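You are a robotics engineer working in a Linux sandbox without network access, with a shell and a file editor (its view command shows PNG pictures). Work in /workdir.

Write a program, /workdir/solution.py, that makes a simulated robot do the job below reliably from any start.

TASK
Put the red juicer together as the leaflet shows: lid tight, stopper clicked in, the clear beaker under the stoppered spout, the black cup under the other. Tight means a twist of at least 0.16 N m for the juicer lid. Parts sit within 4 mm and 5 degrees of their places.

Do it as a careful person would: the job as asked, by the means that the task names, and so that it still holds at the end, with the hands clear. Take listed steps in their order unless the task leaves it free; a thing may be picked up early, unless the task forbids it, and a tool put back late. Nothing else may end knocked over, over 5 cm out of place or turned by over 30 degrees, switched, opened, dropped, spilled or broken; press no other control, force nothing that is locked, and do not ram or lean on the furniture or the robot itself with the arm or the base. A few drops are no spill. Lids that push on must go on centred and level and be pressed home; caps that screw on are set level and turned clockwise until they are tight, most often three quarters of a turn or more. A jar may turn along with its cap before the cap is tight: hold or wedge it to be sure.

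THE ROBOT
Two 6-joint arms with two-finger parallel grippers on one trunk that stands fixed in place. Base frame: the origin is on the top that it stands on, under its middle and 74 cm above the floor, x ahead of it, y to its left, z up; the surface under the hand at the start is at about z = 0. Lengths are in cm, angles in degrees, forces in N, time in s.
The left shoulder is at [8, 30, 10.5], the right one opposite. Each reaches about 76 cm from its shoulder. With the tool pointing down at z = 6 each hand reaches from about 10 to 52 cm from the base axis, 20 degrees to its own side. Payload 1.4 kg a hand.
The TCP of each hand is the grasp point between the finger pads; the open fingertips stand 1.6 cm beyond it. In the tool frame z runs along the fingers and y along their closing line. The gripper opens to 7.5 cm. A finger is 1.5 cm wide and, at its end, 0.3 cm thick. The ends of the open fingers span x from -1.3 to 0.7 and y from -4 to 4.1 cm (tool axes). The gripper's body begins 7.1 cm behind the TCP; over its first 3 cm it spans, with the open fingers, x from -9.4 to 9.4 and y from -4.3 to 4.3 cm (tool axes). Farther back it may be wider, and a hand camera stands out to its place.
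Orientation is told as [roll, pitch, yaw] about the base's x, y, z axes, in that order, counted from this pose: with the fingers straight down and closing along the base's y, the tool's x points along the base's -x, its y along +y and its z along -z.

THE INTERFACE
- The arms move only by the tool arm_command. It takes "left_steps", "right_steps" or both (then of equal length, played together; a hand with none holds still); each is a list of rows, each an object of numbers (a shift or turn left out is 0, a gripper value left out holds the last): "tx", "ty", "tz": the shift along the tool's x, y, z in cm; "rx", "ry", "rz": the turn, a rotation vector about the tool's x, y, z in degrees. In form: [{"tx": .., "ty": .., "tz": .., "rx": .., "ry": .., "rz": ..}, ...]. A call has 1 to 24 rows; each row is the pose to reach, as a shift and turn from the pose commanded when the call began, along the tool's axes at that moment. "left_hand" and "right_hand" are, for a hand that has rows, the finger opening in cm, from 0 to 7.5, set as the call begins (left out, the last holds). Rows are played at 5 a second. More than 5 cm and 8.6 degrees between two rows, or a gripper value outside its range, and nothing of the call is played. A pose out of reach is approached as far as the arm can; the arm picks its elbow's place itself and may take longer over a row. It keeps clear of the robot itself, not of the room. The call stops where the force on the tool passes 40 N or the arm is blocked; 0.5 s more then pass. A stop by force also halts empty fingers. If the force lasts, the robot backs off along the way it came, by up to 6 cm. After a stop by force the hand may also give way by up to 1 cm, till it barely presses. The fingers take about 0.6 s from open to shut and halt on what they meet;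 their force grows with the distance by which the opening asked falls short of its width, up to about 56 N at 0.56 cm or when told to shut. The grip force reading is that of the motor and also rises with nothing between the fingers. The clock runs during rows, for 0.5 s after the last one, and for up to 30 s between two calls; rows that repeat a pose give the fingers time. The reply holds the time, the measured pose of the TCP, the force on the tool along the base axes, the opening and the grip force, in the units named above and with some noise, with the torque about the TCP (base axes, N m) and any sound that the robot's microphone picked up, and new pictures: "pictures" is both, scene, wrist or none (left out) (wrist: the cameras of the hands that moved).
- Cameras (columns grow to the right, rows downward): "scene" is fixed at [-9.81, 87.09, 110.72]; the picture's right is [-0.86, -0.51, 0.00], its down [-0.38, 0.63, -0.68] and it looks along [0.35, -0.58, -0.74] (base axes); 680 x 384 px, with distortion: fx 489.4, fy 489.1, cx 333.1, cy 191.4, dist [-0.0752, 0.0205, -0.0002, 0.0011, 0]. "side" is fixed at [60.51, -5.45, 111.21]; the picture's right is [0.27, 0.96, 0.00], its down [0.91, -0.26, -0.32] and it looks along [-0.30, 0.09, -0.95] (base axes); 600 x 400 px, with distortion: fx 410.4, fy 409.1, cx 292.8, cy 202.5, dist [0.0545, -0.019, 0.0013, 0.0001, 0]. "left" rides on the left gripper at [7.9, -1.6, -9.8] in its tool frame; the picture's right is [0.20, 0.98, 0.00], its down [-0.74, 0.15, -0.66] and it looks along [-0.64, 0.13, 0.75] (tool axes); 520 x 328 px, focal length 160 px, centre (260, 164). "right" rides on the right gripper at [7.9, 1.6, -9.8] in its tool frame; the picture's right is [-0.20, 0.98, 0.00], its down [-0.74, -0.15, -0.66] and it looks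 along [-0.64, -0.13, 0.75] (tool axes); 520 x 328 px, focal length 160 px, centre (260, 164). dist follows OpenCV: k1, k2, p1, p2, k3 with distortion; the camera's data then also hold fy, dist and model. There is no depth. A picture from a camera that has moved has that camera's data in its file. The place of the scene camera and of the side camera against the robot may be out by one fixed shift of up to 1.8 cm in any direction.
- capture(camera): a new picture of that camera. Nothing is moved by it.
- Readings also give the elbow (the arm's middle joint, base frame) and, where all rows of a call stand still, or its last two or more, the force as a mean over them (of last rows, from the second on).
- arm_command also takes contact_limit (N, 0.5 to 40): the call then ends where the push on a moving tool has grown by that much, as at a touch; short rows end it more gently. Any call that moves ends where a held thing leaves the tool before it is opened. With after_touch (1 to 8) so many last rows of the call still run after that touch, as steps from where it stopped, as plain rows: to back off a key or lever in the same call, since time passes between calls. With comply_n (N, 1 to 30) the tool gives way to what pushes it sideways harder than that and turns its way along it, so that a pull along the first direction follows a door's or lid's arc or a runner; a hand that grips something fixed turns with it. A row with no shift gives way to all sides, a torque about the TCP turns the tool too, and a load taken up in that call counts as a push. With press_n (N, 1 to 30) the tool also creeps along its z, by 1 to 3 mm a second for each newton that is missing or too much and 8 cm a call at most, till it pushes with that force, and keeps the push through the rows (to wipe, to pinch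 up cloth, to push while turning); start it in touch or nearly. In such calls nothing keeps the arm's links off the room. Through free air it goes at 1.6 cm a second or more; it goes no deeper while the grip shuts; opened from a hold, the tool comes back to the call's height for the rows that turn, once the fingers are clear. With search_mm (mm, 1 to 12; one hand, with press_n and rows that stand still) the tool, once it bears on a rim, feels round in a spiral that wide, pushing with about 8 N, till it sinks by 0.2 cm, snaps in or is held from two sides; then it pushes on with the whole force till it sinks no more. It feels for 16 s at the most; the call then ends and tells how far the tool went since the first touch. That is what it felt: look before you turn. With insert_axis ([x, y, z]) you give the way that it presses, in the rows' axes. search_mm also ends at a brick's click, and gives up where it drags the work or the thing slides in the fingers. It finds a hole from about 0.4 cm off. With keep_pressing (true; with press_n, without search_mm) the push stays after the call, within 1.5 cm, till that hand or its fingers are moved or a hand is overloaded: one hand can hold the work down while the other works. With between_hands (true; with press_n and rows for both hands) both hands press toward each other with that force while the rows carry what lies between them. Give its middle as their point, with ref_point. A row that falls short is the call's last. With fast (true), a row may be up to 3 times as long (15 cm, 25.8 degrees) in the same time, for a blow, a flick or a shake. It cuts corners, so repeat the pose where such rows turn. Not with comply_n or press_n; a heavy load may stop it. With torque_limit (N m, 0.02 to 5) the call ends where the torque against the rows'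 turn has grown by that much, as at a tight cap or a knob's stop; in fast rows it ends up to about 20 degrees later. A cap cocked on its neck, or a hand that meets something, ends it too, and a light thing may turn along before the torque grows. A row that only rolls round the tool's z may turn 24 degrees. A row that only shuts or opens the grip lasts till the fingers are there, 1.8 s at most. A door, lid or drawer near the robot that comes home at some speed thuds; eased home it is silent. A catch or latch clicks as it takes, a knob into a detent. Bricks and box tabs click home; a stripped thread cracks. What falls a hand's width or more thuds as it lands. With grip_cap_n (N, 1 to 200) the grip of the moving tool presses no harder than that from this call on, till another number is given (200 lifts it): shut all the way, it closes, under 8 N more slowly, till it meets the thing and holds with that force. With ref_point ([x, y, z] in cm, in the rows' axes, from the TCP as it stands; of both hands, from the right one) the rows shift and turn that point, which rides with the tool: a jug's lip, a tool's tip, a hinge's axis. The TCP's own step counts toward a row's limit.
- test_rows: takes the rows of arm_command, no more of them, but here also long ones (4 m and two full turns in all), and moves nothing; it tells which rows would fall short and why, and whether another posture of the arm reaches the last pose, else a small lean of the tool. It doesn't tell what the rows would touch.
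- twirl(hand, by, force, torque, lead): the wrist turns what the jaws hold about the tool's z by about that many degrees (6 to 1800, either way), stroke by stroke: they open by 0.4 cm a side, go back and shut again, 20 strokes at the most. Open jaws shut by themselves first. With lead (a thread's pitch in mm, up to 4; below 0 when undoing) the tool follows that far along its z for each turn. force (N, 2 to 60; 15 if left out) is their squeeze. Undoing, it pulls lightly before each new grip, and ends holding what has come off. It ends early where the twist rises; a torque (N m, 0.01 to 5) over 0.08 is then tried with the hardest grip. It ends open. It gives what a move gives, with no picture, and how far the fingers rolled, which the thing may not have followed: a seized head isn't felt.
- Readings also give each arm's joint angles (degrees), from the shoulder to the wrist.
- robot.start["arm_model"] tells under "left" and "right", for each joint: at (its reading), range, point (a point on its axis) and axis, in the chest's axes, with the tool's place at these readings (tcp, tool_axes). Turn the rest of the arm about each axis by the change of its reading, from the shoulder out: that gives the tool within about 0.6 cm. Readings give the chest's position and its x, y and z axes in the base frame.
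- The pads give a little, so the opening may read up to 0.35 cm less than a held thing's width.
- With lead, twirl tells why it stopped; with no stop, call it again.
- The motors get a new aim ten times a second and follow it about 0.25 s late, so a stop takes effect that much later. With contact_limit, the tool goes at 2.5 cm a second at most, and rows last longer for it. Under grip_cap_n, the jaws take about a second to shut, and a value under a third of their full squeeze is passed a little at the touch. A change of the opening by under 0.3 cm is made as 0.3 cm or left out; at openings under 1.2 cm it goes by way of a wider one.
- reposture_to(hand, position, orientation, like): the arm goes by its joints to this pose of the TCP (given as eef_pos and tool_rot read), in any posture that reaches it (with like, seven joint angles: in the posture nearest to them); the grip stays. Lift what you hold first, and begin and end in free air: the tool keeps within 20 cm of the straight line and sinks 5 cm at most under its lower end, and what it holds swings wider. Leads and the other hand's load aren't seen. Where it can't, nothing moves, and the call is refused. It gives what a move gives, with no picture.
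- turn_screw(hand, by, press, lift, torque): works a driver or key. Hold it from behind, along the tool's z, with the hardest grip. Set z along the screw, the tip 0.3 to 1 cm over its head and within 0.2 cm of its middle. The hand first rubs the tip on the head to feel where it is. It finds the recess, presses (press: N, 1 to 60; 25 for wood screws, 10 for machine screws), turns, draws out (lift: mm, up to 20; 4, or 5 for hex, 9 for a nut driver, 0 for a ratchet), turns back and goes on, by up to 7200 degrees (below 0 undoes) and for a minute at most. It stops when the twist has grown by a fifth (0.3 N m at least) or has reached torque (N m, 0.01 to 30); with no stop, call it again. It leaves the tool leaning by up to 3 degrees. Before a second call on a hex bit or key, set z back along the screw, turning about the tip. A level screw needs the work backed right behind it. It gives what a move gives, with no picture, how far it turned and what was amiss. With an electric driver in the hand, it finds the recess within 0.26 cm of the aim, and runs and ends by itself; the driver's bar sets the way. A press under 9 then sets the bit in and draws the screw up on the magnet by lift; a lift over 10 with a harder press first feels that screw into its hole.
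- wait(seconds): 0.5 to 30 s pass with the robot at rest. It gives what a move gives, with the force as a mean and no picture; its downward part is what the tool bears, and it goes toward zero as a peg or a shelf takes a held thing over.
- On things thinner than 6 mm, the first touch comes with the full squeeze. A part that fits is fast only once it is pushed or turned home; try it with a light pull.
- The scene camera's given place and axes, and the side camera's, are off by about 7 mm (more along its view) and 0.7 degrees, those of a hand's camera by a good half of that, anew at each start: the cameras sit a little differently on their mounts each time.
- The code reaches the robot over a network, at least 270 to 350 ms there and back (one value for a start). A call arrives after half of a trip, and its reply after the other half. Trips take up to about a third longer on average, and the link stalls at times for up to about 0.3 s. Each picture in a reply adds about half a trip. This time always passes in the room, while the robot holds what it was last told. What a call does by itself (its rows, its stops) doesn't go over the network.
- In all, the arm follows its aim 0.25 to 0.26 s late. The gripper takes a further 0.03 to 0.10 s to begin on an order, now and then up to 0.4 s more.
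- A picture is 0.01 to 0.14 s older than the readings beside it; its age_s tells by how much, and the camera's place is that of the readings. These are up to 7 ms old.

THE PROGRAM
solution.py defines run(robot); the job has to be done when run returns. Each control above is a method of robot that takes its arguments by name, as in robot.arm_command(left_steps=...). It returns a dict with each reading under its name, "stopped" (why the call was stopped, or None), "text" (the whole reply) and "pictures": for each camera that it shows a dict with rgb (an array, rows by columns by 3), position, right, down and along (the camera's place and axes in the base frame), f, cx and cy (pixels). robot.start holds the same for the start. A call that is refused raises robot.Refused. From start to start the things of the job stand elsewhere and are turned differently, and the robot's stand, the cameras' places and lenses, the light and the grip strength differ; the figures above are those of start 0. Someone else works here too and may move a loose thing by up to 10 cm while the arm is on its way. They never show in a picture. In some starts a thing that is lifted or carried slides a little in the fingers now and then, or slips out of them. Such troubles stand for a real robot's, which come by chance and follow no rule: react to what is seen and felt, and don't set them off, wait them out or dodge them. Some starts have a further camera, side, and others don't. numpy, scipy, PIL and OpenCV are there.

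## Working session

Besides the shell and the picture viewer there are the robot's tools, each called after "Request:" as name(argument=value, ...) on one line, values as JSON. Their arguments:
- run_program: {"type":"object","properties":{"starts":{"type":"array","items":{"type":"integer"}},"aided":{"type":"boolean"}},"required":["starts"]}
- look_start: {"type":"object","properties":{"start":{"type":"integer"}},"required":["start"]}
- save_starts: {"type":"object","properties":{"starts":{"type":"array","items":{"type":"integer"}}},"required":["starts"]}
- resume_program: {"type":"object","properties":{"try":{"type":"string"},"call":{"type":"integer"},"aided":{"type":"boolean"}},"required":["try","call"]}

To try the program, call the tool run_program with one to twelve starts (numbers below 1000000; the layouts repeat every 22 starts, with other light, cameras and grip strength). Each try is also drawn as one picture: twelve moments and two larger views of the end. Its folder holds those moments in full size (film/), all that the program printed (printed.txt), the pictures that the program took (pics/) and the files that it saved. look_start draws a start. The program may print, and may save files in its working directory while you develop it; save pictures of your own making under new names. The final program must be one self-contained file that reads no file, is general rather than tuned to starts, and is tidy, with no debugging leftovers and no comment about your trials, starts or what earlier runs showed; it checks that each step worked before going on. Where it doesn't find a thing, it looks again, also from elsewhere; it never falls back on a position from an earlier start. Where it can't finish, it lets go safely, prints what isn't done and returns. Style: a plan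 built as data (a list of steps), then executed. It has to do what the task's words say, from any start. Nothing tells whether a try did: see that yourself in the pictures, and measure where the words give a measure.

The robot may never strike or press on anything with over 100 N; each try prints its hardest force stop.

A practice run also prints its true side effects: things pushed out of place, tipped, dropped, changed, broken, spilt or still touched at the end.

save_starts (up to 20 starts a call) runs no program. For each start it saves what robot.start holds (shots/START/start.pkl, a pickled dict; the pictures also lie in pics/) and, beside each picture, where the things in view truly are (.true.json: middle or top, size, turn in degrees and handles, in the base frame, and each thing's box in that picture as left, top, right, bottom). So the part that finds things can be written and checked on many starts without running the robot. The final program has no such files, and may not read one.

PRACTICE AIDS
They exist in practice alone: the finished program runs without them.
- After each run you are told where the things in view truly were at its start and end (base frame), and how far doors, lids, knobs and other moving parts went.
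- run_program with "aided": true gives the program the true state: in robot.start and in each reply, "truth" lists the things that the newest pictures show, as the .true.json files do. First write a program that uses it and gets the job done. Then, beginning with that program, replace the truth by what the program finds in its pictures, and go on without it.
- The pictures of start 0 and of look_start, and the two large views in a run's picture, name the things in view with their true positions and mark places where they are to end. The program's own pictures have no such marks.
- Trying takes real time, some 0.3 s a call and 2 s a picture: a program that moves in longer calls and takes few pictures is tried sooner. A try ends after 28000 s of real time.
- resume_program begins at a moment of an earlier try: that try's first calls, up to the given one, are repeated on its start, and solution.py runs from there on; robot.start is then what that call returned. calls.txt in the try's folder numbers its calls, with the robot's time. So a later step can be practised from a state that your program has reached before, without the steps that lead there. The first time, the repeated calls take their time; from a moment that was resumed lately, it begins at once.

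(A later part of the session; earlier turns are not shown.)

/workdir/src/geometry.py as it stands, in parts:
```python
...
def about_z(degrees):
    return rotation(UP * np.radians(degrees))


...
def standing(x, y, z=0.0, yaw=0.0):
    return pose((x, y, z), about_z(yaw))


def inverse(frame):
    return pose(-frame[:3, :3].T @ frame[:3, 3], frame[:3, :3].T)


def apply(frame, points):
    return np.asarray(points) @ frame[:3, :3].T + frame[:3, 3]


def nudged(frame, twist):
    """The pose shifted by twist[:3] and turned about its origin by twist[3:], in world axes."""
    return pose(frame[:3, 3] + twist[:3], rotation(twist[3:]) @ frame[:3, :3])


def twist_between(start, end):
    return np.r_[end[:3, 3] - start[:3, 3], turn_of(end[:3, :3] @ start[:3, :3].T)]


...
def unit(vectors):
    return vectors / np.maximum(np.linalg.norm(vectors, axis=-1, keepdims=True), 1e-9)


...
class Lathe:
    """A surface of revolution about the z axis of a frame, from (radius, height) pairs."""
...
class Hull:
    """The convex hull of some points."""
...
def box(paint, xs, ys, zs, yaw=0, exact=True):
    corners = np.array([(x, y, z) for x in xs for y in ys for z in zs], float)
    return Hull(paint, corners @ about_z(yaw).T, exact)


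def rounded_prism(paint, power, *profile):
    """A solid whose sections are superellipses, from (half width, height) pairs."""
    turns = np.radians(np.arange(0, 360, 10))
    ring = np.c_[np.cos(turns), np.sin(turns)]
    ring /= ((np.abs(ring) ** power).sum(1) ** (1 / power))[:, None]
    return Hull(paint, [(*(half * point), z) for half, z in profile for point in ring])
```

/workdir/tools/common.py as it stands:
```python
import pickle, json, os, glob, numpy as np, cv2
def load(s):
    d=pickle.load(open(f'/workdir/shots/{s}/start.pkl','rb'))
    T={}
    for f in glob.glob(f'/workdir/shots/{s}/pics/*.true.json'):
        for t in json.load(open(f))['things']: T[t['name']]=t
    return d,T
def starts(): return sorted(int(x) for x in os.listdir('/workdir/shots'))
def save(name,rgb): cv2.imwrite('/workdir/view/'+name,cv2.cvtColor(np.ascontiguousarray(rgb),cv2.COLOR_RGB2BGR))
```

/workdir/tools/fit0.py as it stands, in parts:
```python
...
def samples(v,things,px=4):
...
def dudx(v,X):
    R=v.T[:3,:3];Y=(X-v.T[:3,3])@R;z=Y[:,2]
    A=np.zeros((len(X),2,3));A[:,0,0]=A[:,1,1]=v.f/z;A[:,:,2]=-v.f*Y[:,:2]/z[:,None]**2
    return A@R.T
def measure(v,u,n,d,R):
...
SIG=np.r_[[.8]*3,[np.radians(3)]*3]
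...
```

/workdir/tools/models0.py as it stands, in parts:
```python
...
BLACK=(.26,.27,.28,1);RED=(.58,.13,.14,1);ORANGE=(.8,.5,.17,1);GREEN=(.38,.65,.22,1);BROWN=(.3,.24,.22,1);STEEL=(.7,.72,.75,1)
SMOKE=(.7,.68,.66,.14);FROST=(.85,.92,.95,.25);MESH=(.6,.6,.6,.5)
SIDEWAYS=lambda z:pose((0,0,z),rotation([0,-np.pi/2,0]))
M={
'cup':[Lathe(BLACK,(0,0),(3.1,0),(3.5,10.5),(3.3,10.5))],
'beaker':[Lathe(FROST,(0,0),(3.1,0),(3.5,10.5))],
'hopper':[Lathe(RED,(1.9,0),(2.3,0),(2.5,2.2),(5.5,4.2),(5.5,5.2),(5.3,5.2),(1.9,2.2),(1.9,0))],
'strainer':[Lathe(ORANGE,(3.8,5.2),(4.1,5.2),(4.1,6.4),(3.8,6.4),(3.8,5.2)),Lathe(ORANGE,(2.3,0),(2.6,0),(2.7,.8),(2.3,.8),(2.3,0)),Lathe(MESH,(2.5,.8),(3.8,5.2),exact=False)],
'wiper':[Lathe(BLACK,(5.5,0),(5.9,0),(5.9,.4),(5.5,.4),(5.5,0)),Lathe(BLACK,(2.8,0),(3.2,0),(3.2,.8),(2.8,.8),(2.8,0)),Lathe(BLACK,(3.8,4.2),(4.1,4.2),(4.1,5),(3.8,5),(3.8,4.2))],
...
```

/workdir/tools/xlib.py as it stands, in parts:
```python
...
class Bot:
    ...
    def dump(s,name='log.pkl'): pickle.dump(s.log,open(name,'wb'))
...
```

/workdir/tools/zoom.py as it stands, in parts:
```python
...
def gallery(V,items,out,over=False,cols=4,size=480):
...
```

View /workdir/view/a.png

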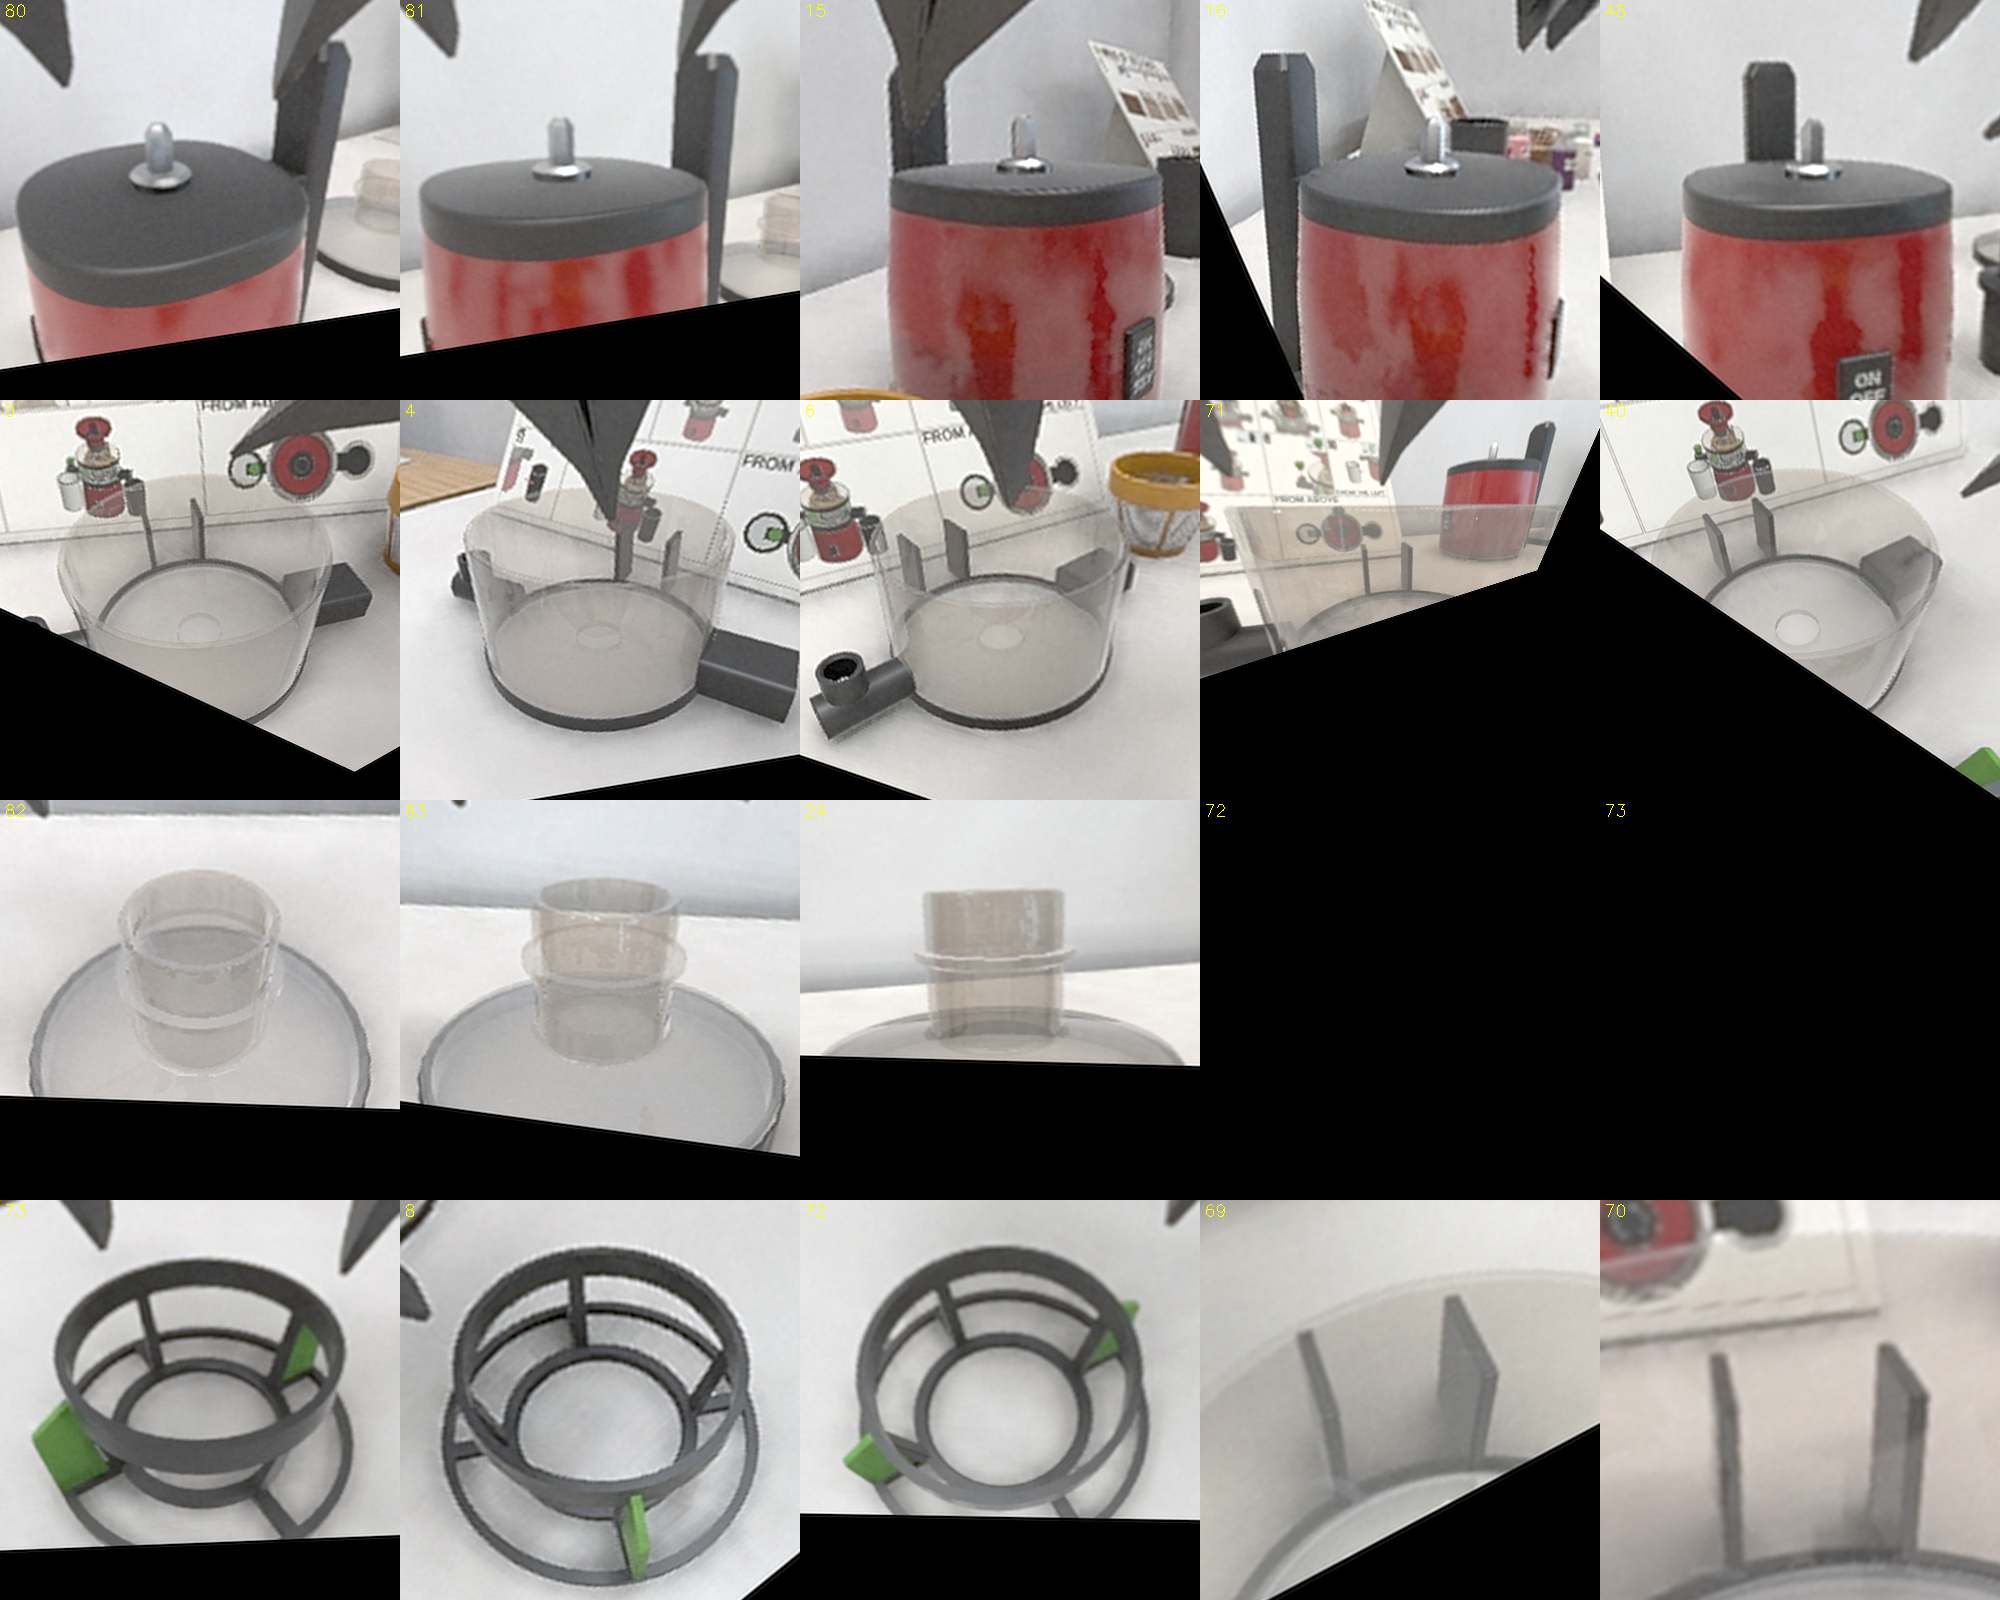

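```bash
cd /workdir/tools; cat > pm.py <<'EOF'
from models0 import *
class P(dict):
    def __call__(s,k,v): return s.setdefault(k,v)
def ring(paint,r0,r1,z0,z1,**k): return Lathe(paint,(r0,z0),(r1,z0),(r1,z1),(r0,z1),(r0,z0),**k)
def build(p):
    m={}
    m['cup']=[Lathe(BLACK,(0,0),(p('cup_r0',3.0),0),(p('cup_r1',3.5),p('cup_h',10.5)),(3.3,p('cup_h',10.5)))]
    m['beaker']=[Lathe(FROST,(0,0),(p('bk_r0',3.0),0),(p('bk_r1',3.5),p('bk_h',10.5)))]
    a,b=p('hop_ri',2.4),p('hop_ro',2.7)
    m['hopper']=[Lathe(RED,(a,0),(b,0),(b,p('hop_z1',2.2)),(p('hop_r2',5.45),p('hop_z2',4.2)),(p('hop_r',5.5),p('hop_h',5.2)),(5.3,p('hop_h',5.2)),(p('hop_r3',2.3),p('hop_z3',2.4)),(a,0))]
    m['strainer']=[Lathe(ORANGE,(p('st_ri0',3.5),p('st_z',4.8)),(p('st_ro0',3.9),p('st_z',4.8)),(p('st_ro',4.1),p('st_h',6.4)),(p('st_ri',3.75),p('st_h',6.4)),(p('st_ri0',3.5),p('st_z',4.8))),
        Lathe(ORANGE,(p('st_bi',2.35),0),(p('st_bo',2.7),0),(p('st_bo1',2.85),p('st_bz',.8)),(p('st_bi',2.35)+.15,p('st_bz',.8)),(p('st_bi',2.35),0)),Lathe(MESH,(2.65,.8),(3.7,4.8),exact=False)]
    w=[ring(BLACK,p('w_oi',5.5),p('w_oo',5.9),0,p('w_oh',.35)),Lathe(BLACK,(p('w_ii',2.8),0),(p('w_io',3.2),0),(p('w_io1',3.3),p('w_ih',.8)),(p('w_ii',2.8)+.15,p('w_ih',.8)),(p('w_ii',2.8),0)),
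       Lathe(BLACK,(p('w_ti0',3.8),p('w_tz',4.1)),(p('w_to0',4.1),p('w_tz',4.1)),(p('w_to',4.25),p('w_h',5)),(p('w_ti',3.95),p('w_h',5)),(p('w_ti0',3.8),p('w_tz',4.1)))]
    for a in (0,90,180,270):
        w.append(box(BLACK,(3.1,5.6),(-p('w_sw',.2),p('w_sw',.2)),(0,p('w_oh',.35)),yaw=a))
        w.append(Hull(BLACK,np.array([(r+d,y,z) for r,z in((3.0,.7),(3.85,4.2)) for d in(0,.35) for y in(-.18,.18)])@about_z(a).T))
    for a in (0,180):
        w.append(Hull(GREEN,np.array([(r,y,z) for r,z in((p('w_g0',3.8),.4),(p('w_g1',5.9),.4),(p('w_g1',5.9),p('w_gz',3.2)),(4.3,p('w_gz1',4))) for y in(-.15,.15)])@about_z(a).T))
    m['wiper']=w
    m['pusher']=[Lathe(BLACK,(0,0),(p('pu_r0',1.8),0),(p('pu_r1',1.95),p('pu_z1',5.4)),(p('pu_rf',2.45),p('pu_z1',5.4)),(p('pu_rf',2.45),p('pu_z2',5.85)),(p('pu_rk0',1.25),p('pu_z2',5.85)),(p('pu_rk',1.2),p('pu_h',9)),(0,p('pu_h',9)))]
    m['stopper']=[Lathe(GREEN,(0,0),(p('s_r0',.65),0),(p('s_r0',.65),p('s_z',1.1)),(p('s_r1',1.1),p('s_z',1.1)),(p('s_r',1.15),p('s_h',2.5)),(0,p('s_h',2.5)))]
    m['auger']=[Lathe(BROWN,(0,0),(p('a_r0',2.1),0),(p('a_r1',3.1),p('a_z1',5.2)),(p('a_rk0',1.1),6),(p('a_rk',1.05),p('a_h',7.4)),(0,p('a_h',7.4)))]
    c=p('l_rc',2.35)
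    m['lid']=[ring(BLACK,p('l_ri',6.55),p('l_ro',6.85),p('l_z0',0),p('l_z1',.9)),Lathe(SMOKE,(6.6,.9),(c,2.2),exact=False),Lathe(SMOKE,(c,2.2),(c,p('l_h',7.5))),Lathe(SMOKE,(2.1,2.2),(2.1,7.5),exact=False),Lathe(SMOKE,(c,5),(2.75,5),exact=False)]
    f0,f1=p('d_f0',1.3),p('d_f1',1.6)
    m['drum']=[ring(BLACK,p('d_ri',6.05),p('d_ro',6.3),0,p('d_z',.7)),Lathe(SMOKE,(p('d_rw',6.2),.7),(p('d_rw',6.2),p('d_h',7.5))),Lathe(SMOKE,(6.0,.3),(6.0,7.5),exact=False),
       Lathe(BLACK,(0,6.2),(p('d_sr',1),6.2),(p('d_sr',1),p('d_sx',10.9)),(0,p('d_sx',10.9)),frame=SIDEWAYS(p('d_sz',1.4))),Lathe(BLACK,(p('d_kr',.95),2),(p('d_kr',.95),p('d_kz',3.6)),(0,p('d_kz',3.6)),frame=standing(-p('d_kx',9.4),0)),
       box(BLACK,(6.2,p('d_px',10.2)),(-p('d_py',1.4),p('d_py',1.4)),(p('d_pz0',.4),p('d_pz1',2.7)))]+[box(BLACK,(s*f0,s*f1),(6.1,p('d_fy',8.7)),(p('d_fz0',1),p('d_fz1',4.5))) for s in(-1,1)]
    pw=p('b_pow',2.6);zt=p('b_zt',12.8);zb=p('b_zb',11.2)
    px,y0,y1=p('b_px',1.2),p('b_py0',6.8),p('b_py1',9.5)
    ch=p('b_ch',.3)
    post=[(s*x,y,z) for s in(-1,1) for z in(0,17.5) for x,y in((px-ch,y0),(px,y0+ch),(px,y1-ch),(px-ch,y1))]+[(s*(px-.4),y,p('b_ph',18)) for s in(-1,1) for y in(y0+.4,y1-.4)]
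    m['base']=[rounded_prism(RED,pw,(p('b_r0',5.9),p('b_z0',.4)),(p('b_r1',6.2),3),(p('b_r2',6.15),7),(p('b_r3',5.8),zb)),rounded_prism(BLACK,pw,(p('b_r3',5.8),zb),(p('b_r4',5.75),zt-.2),(p('b_r4',5.75)-.2,zt)),Hull(BLACK,post),
       Lathe(STEEL,(p('b_br',1.3),zt),(p('b_br',1.3),p('b_bz',13.05)),(.5,p('b_bz',13.05))),Lathe(STEEL,(.5,13),(.5,14.8),(0,15.3),exact=False),box(BLACK,(-1.1,1.1),(-6.3,-6),(3,6),exact=False)]
    return m
def verts(pr):
    return pr.corners if isinstance(pr,Hull) else None
EOF
cat > ba.py <<'EOF'
from fit0 import *
import pm,sys,fit0
V=pickle.load(open('/tmp/V.pkl','rb'))
p=pm.P(json.load(open('/tmp/p.json')) if os.path.exists('/tmp/p.json') else {});M.update(pm.build(p));keys=list(p);p0=pm.P();pm.build(p0);keys=[k for k in keys if k in p0]
def disp(pr,prs,X):
    """displacement of local points X of primitive pr for each changed primitive"""
    if isinstance(pr,Lathe):
        Y=apply(inverse(pr.frame),X);rz=np.c_[np.hypot(Y[:,0],Y[:,1]),Y[:,2]];A=pr.profile[:-1];D=np.diff(pr.profile,axis=0)
        s=np.clip(((rz[:,None]-A)*D).sum(2)/(D**2).sum(1),0,1);k=np.linalg.norm(A+s[...,None]*D-rz[:,None],axis=2).argmin(1);s=s[np.arange(len(k)),k][:,None]
        f=lambda q:(lambda r:apply(q.frame,np.c_[unit(Y[:,:2])*r[:,:1],r[:,1]]))(q.profile[k]*(1-s)+q.profile[k+1]*s)
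    else:
        i,j=pr.edges[:,2],pr.edges[:,3];A=pr.corners[i];D=pr.corners[j]-A
        s=np.clip(((X[:,None]-A)*D).sum(2)/(D**2).sum(1),0,1);k=np.linalg.norm(A+s[...,None]*D-X[:,None],axis=2).argmin(1);s=s[np.arange(len(k)),k][:,None]
        f=lambda q:q.corners[i[k]]*(1-s)+q.corners[j[k]]*s
    b=f(pr);return [(f(q)-b)/.01 for q in prs]
objs={}
for v in V:
    v.things=dict(v.things)
    if not hasattr(v,'t0'): v.t0=dict(v.things)
    v.oid={n:objs.setdefault((v.run,n,tuple(T[:2,3].round(2))),len(objs)) for n,T in v.t0.items()}
nk=len(keys);no=len(objs)*3;NG=nk+no+6
ex=np.array(json.load(open('/tmp/ex.json'))) if os.path.exists('/tmp/ex.json') else np.zeros(6)
for R in map(float,sys.argv[1:]):
    M.update(pm.build(p));dep={}
    for a,k in enumerate(keys):
        m=pm.build(pm.P({**p,k:p[k]+.01}))
        for n in m:
            for j,q in enumerate(m[n]):
                if not np.allclose(q.corners,M[n][j].corners): dep.setdefault((n,j),[]).append((a,q))
    Hg=np.zeros((NG,NG));bg=np.zeros(NG);keep=[];stat={};seen=set()
    for v in V:
        X,u,n,d,own=samples(v,v.things,3)
        off,w=measure(v,u,n,d,R);G=np.einsum('ni,nij->nj',n,dudx(v,X));Jc=-np.c_[G,np.cross(X-v.T[:3,3],G)];Jg=np.zeros((len(X),NG))
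        for (nm,j) in set(map(tuple,own)):
            s=(own[:,0]==nm)&(own[:,1]==j);T=v.things[nm];Xl=apply(inverse(T),X[s])
            if (nm,j) in dep:
                for (a,_),dx in zip(dep[nm,j],disp(M[nm][j],[q for _,q in dep[nm,j]],Xl)): Jg[s,a]=((dx@T[:3,:3].T)*G[s]).sum(1)
            o=nk+3*v.oid[nm];Jg[s,o:o+2]=G[s,:2];Jg[s,o+2]=np.cross(X[s]-T[:3,3],G[s])[:,2]
            if nm in('base','drum'): Jg[np.ix_(s,NG-6+2*(nm=='drum')+np.arange(2))]=G[s]@T[:3,:2]
            stat.setdefault(nm,[]).extend(np.where(w[s]>0,off[s],9))
        Jg[:,-1]=1;off=off-ex[-1]
        ww=w/(1+(off/(R/4))**2)*.3
        Hc=Jc.T@(Jc*ww[:,None])+np.diag(1/SIG**2)/4;bc=Jc.T@(ww*off)+twist_between(v.T,v.T0)/SIG**2/4;B=Jc.T@(Jg*ww[:,None]);Hi=np.linalg.inv(Hc)
        Hg+=Jg.T@(Jg*ww[:,None])-B.T@Hi@B;bg+=Jg.T@(ww*off)-B.T@Hi@bc;keep.append((Hi,bc,B))
        for nm,T in v.things.items():
            o=nk+3*v.oid[nm]
            if o in seen: continue
            seen.add(o);T0=v.t0[nm]
            if nm in('base','drum'): T0=T0@standing(*ex[2*(nm=='drum'):][:2])
            e=twist_between(T,T0)[[0,1,5]];s=np.array([.03,.03,.005])*.5;Hg[o:o+3,o:o+3]+=np.diag(1/s**2);bg[o:o+3]+=e/s**2
    i=np.arange(nk);Hg[i,i]+=1/.2**2;bg[:nk]+=np.array([p0[k]-p[k] for k in keys])/.2**2;i=np.arange(NG-6,NG);Hg[i,i]+=10
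    x=np.linalg.solve(Hg,bg);sd=np.sqrt(np.diag(np.linalg.inv(Hg)));x[:nk]*=1.3;x[:nk]=np.clip(x[:nk],-.25,.25)
    for a,k in enumerate(keys): p[k]+=x[a]
    ex+=x[-6:]
    for v,(Hi,bc,B) in zip(V,keep):
        v.T=nudged(v.T,Hi@(bc-B@x));v.cov=Hi
        for nm in v.things:
            o=nk+3*v.oid[nm];v.things[nm]=nudged(v.things[nm],np.r_[x[o:o+2],0,0,0,x[o+2]])
            if nm in('base','drum'): v.things[nm]=v.things[nm]@standing(*x[NG-6+2*(nm=='drum'):][:2])
    print(R,{k:round(float(np.mean(np.abs(s)<.7)),2) for k,s in stat.items()})
print(' '.join('%s=%.2f%s'%(k,p[k],'?' if sd[a]>.04 else '') for a,k in enumerate(keys)));print(ex)
json.dump(p,open('/tmp/p.json','w'));json.dump(ex.tolist(),open('/tmp/ex.json','w'));pickle.dump(V,open('/tmp/V.pkl','wb'))
EOF
rm -f /tmp/p.json /tmp/ex.json; time python3 ba.py 5 5 4 4 3 3 3 2.5 2.5 2 2 2
```

```text
5.0 {'drum': 0.39, 'base': 0.25, 'strainer': 0.39, 'cup': 0.55, 'lid': 0.37, 'wiper': 0.37, 'pusher': 0.37, 'beaker': 0.42, 'auger': 0.44, 'stopper': 0.61, 'hopper': 0.65}
5.0 {'drum': 0.53, 'base': 0.45, 'strainer': 0.51, 'lid': 0.55, 'wiper': 0.46, 'pusher': 0.54, 'beaker': 0.52, 'auger': 0.57, 'stopper': 0.81, 'hopper': 0.76, 'cup': 0.77}
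4.0 {'drum': 0.62, 'base': 0.6, 'strainer': 0.59, 'lid': 0.57, 'wiper': 0.61, 'pusher': 0.67, 'beaker': 0.57, 'auger': 0.6, 'stopper': 0.89, 'hopper': 0.79, 'cup': 0.81}
4.0 {'drum': 0.71, 'base': 0.69, 'lid': 0.59, 'strainer': 0.65, 'wiper': 0.69, 'pusher': 0.68, 'beaker': 0.61, 'auger': 0.61, 'stopper': 0.91, 'hopper': 0.8, 'cup': 0.82}
3.0 {'drum': 0.76, 'base': 0.72, 'strainer': 0.67, 'lid': 0.65, 'wiper': 0.72, 'pusher': 0.69, 'beaker': 0.63, 'auger': 0.62, 'stopper': 0.92, 'hopper': 0.82, 'cup': 0.84}
3.0 {'drum': 0.78, 'base': 0.73, 'strainer': 0.68, 'lid': 0.67, 'wiper': 0.72, 'pusher': 0.7, 'beaker': 0.66, 'auger': 0.62, 'stopper': 0.93, 'hopper': 0.83, 'cup': 0.84}
3.0 {'drum': 0.79, 'base': 0.73, 'strainer': 0.68, 'lid': 0.68, 'wiper': 0.72, 'pusher': 0.7, 'beaker': 0.67, 'auger': 0.62, 'stopper': 0.93, 'hopper': 0.82, 'cup': 0.83}
2.5 {'drum': 0.79, 'base': 0.73, 'strainer': 0.69, 'lid': 0.68, 'wiper': 0.72, 'pusher': 0.71, 'beaker': 0.69, 'auger': 0.62, 'stopper': 0.93, 'hopper': 0.84, 'cup': 0.84}
2.5 {'drum': 0.79, 'base': 0.73, 'strainer': 0.69, 'lid': 0.69, 'wiper': 0.72, 'pusher': 0.7, 'beaker': 0.7, 'auger': 0.62, 'stopper': 0.93, 'hopper': 0.84, 'cup': 0.84}
2.0 {'drum': 0.79, 'base': 0.73, 'strainer': 0.7, 'lid': 0.69, 'wiper': 0.72, 'pusher': 0.71, 'beaker': 0.7, 'auger': 0.62, 'stopper': 0.93, 'hopper': 0.83, 'cup': 0.84}
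2.0 {'drum': 0.8, 'base': 0.73, 'strainer': 0.7, 'lid': 0.69, 'wiper': 0.72, 'pusher': 0.7, 'beaker': 0.69, 'auger': 0.61, 'stopper': 0.92, 'hopper': 0.82, 'cup': 0.83}
2.0 {'drum': 0.8, 'base': 0.73, 'strainer': 0.7, 'lid': 0.7, 'wiper': 0.72, 'pusher': 0.7, 'beaker': 0.69, 'auger': 0.61, 'stopper': 0.92, 'hopper': 0.83, 'cup': 0.83}
cup_r0=2.93 cup_r1=3.49 cup_h=10.46 bk_r0=3.03 bk_r1=3.51 bk_h=10.51? hop_ri=2.80 hop_ro=2.84 hop_z1=2.05? hop_r2=5.38 hop_z2=3.92? hop_r=5.50 hop_h=5.10 hop_r3=2.58 hop_z3=2.08? st_ri0=3.79 st_z=4.53 st_ro0=4.06 st_ro=4.09 st_h=6.30 st_ri=4.00 st_bi=2.67 st_bo=2.96 st_bo1=2.85 st_bz=0.75 w_oi=5.52 w_oo=5.95 w_oh=0.43 w_ii=3.07 w_io=3.71 w_io1=3.67 w_ih=0.53? w_ti0=4.22 w_tz=3.80 w_to0=4.58 w_to=4.58 w_h=4.95 w_ti=4.23 w_sw=0.06? w_g0=3.93? w_g1=5.49? w_gz=3.16? w_gz1=3.96? pu_r0=1.91 pu_r1=2.09 pu_z1=5.00 pu_rf=2.44 pu_z2=5.46 pu_rk0=1.32 pu_rk=1.26 pu_h=8.83 s_r0=0.65 s_z=1.18 s_r1=1.15 s_r=1.15 s_h=2.40 a_r0=2.34 a_r1=3.13 a_z1=5.06 a_rk0=1.09? a_rk=1.06 a_h=7.27 l_rc=2.50 l_ri=6.83 l_ro=6.94 l_z0=-0.05 l_z1=1.19 l_h=7.39? d_f0=1.59 d_f1=2.00 d_ri=6.38 d_ro=6.55 d_z=0.73 d_rw=6.39 d_h=7.44 d_sr=1.08 d_sx=10.78 d_sz=1.15 d_kr=1.04 d_kz=3.53 d_kx=9.22 d_px=10.36 d_py=1.61 d_pz0=0.18 d_pz1=2.16 d_fy=8.58 d_fz0=0.30? d_fz1=4.39 b_pow=2.52 b_zt=12.46 b_zb=11.16 b_px=1.42 b_py0=7.11 b_py1=9.27 b_ch=0.23? b_ph=17.96 b_r0=5.95 b_z0=-0.06 b_r1=6.14 b_r2=6.15 b_r3=5.89 b_r4=5.85 b_br=1.11 b_bz=13.02
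[ 0.01  0.26 -0.12  0.1   0.   -0.22]
real	1m20.543s
user	2m4.357s
sys	0m1.913s
```

```bash
cd /workdir/tools; cat > g2.py <<'EOF'
from zoom import *
import pm
V=pickle.load(open('/tmp/V.pkl','rb'));M.update(pm.build(pm.P(json.load(open('/tmp/p.json')))))
gallery(V,[('base',(0,2,9),11,[16,13,18,48,80]),('drum',(0,0,3),11,[1,4,6,2,39]),('lid',(0,0,3),7.5,[82,24]),('hopper',(0,0,2.5),6.5,[86,11,29]),('wiper',(0,0,2),7,[73,7]),('pusher',(0,0,4.5),5.5,[88]),('strainer',(0,0,3),5,[76]),('auger',(0,0,3.7),5,[89])],'a.png',True,cols=5,size=400)
EOF
python3 g2.py
```

```text
(no output)
```

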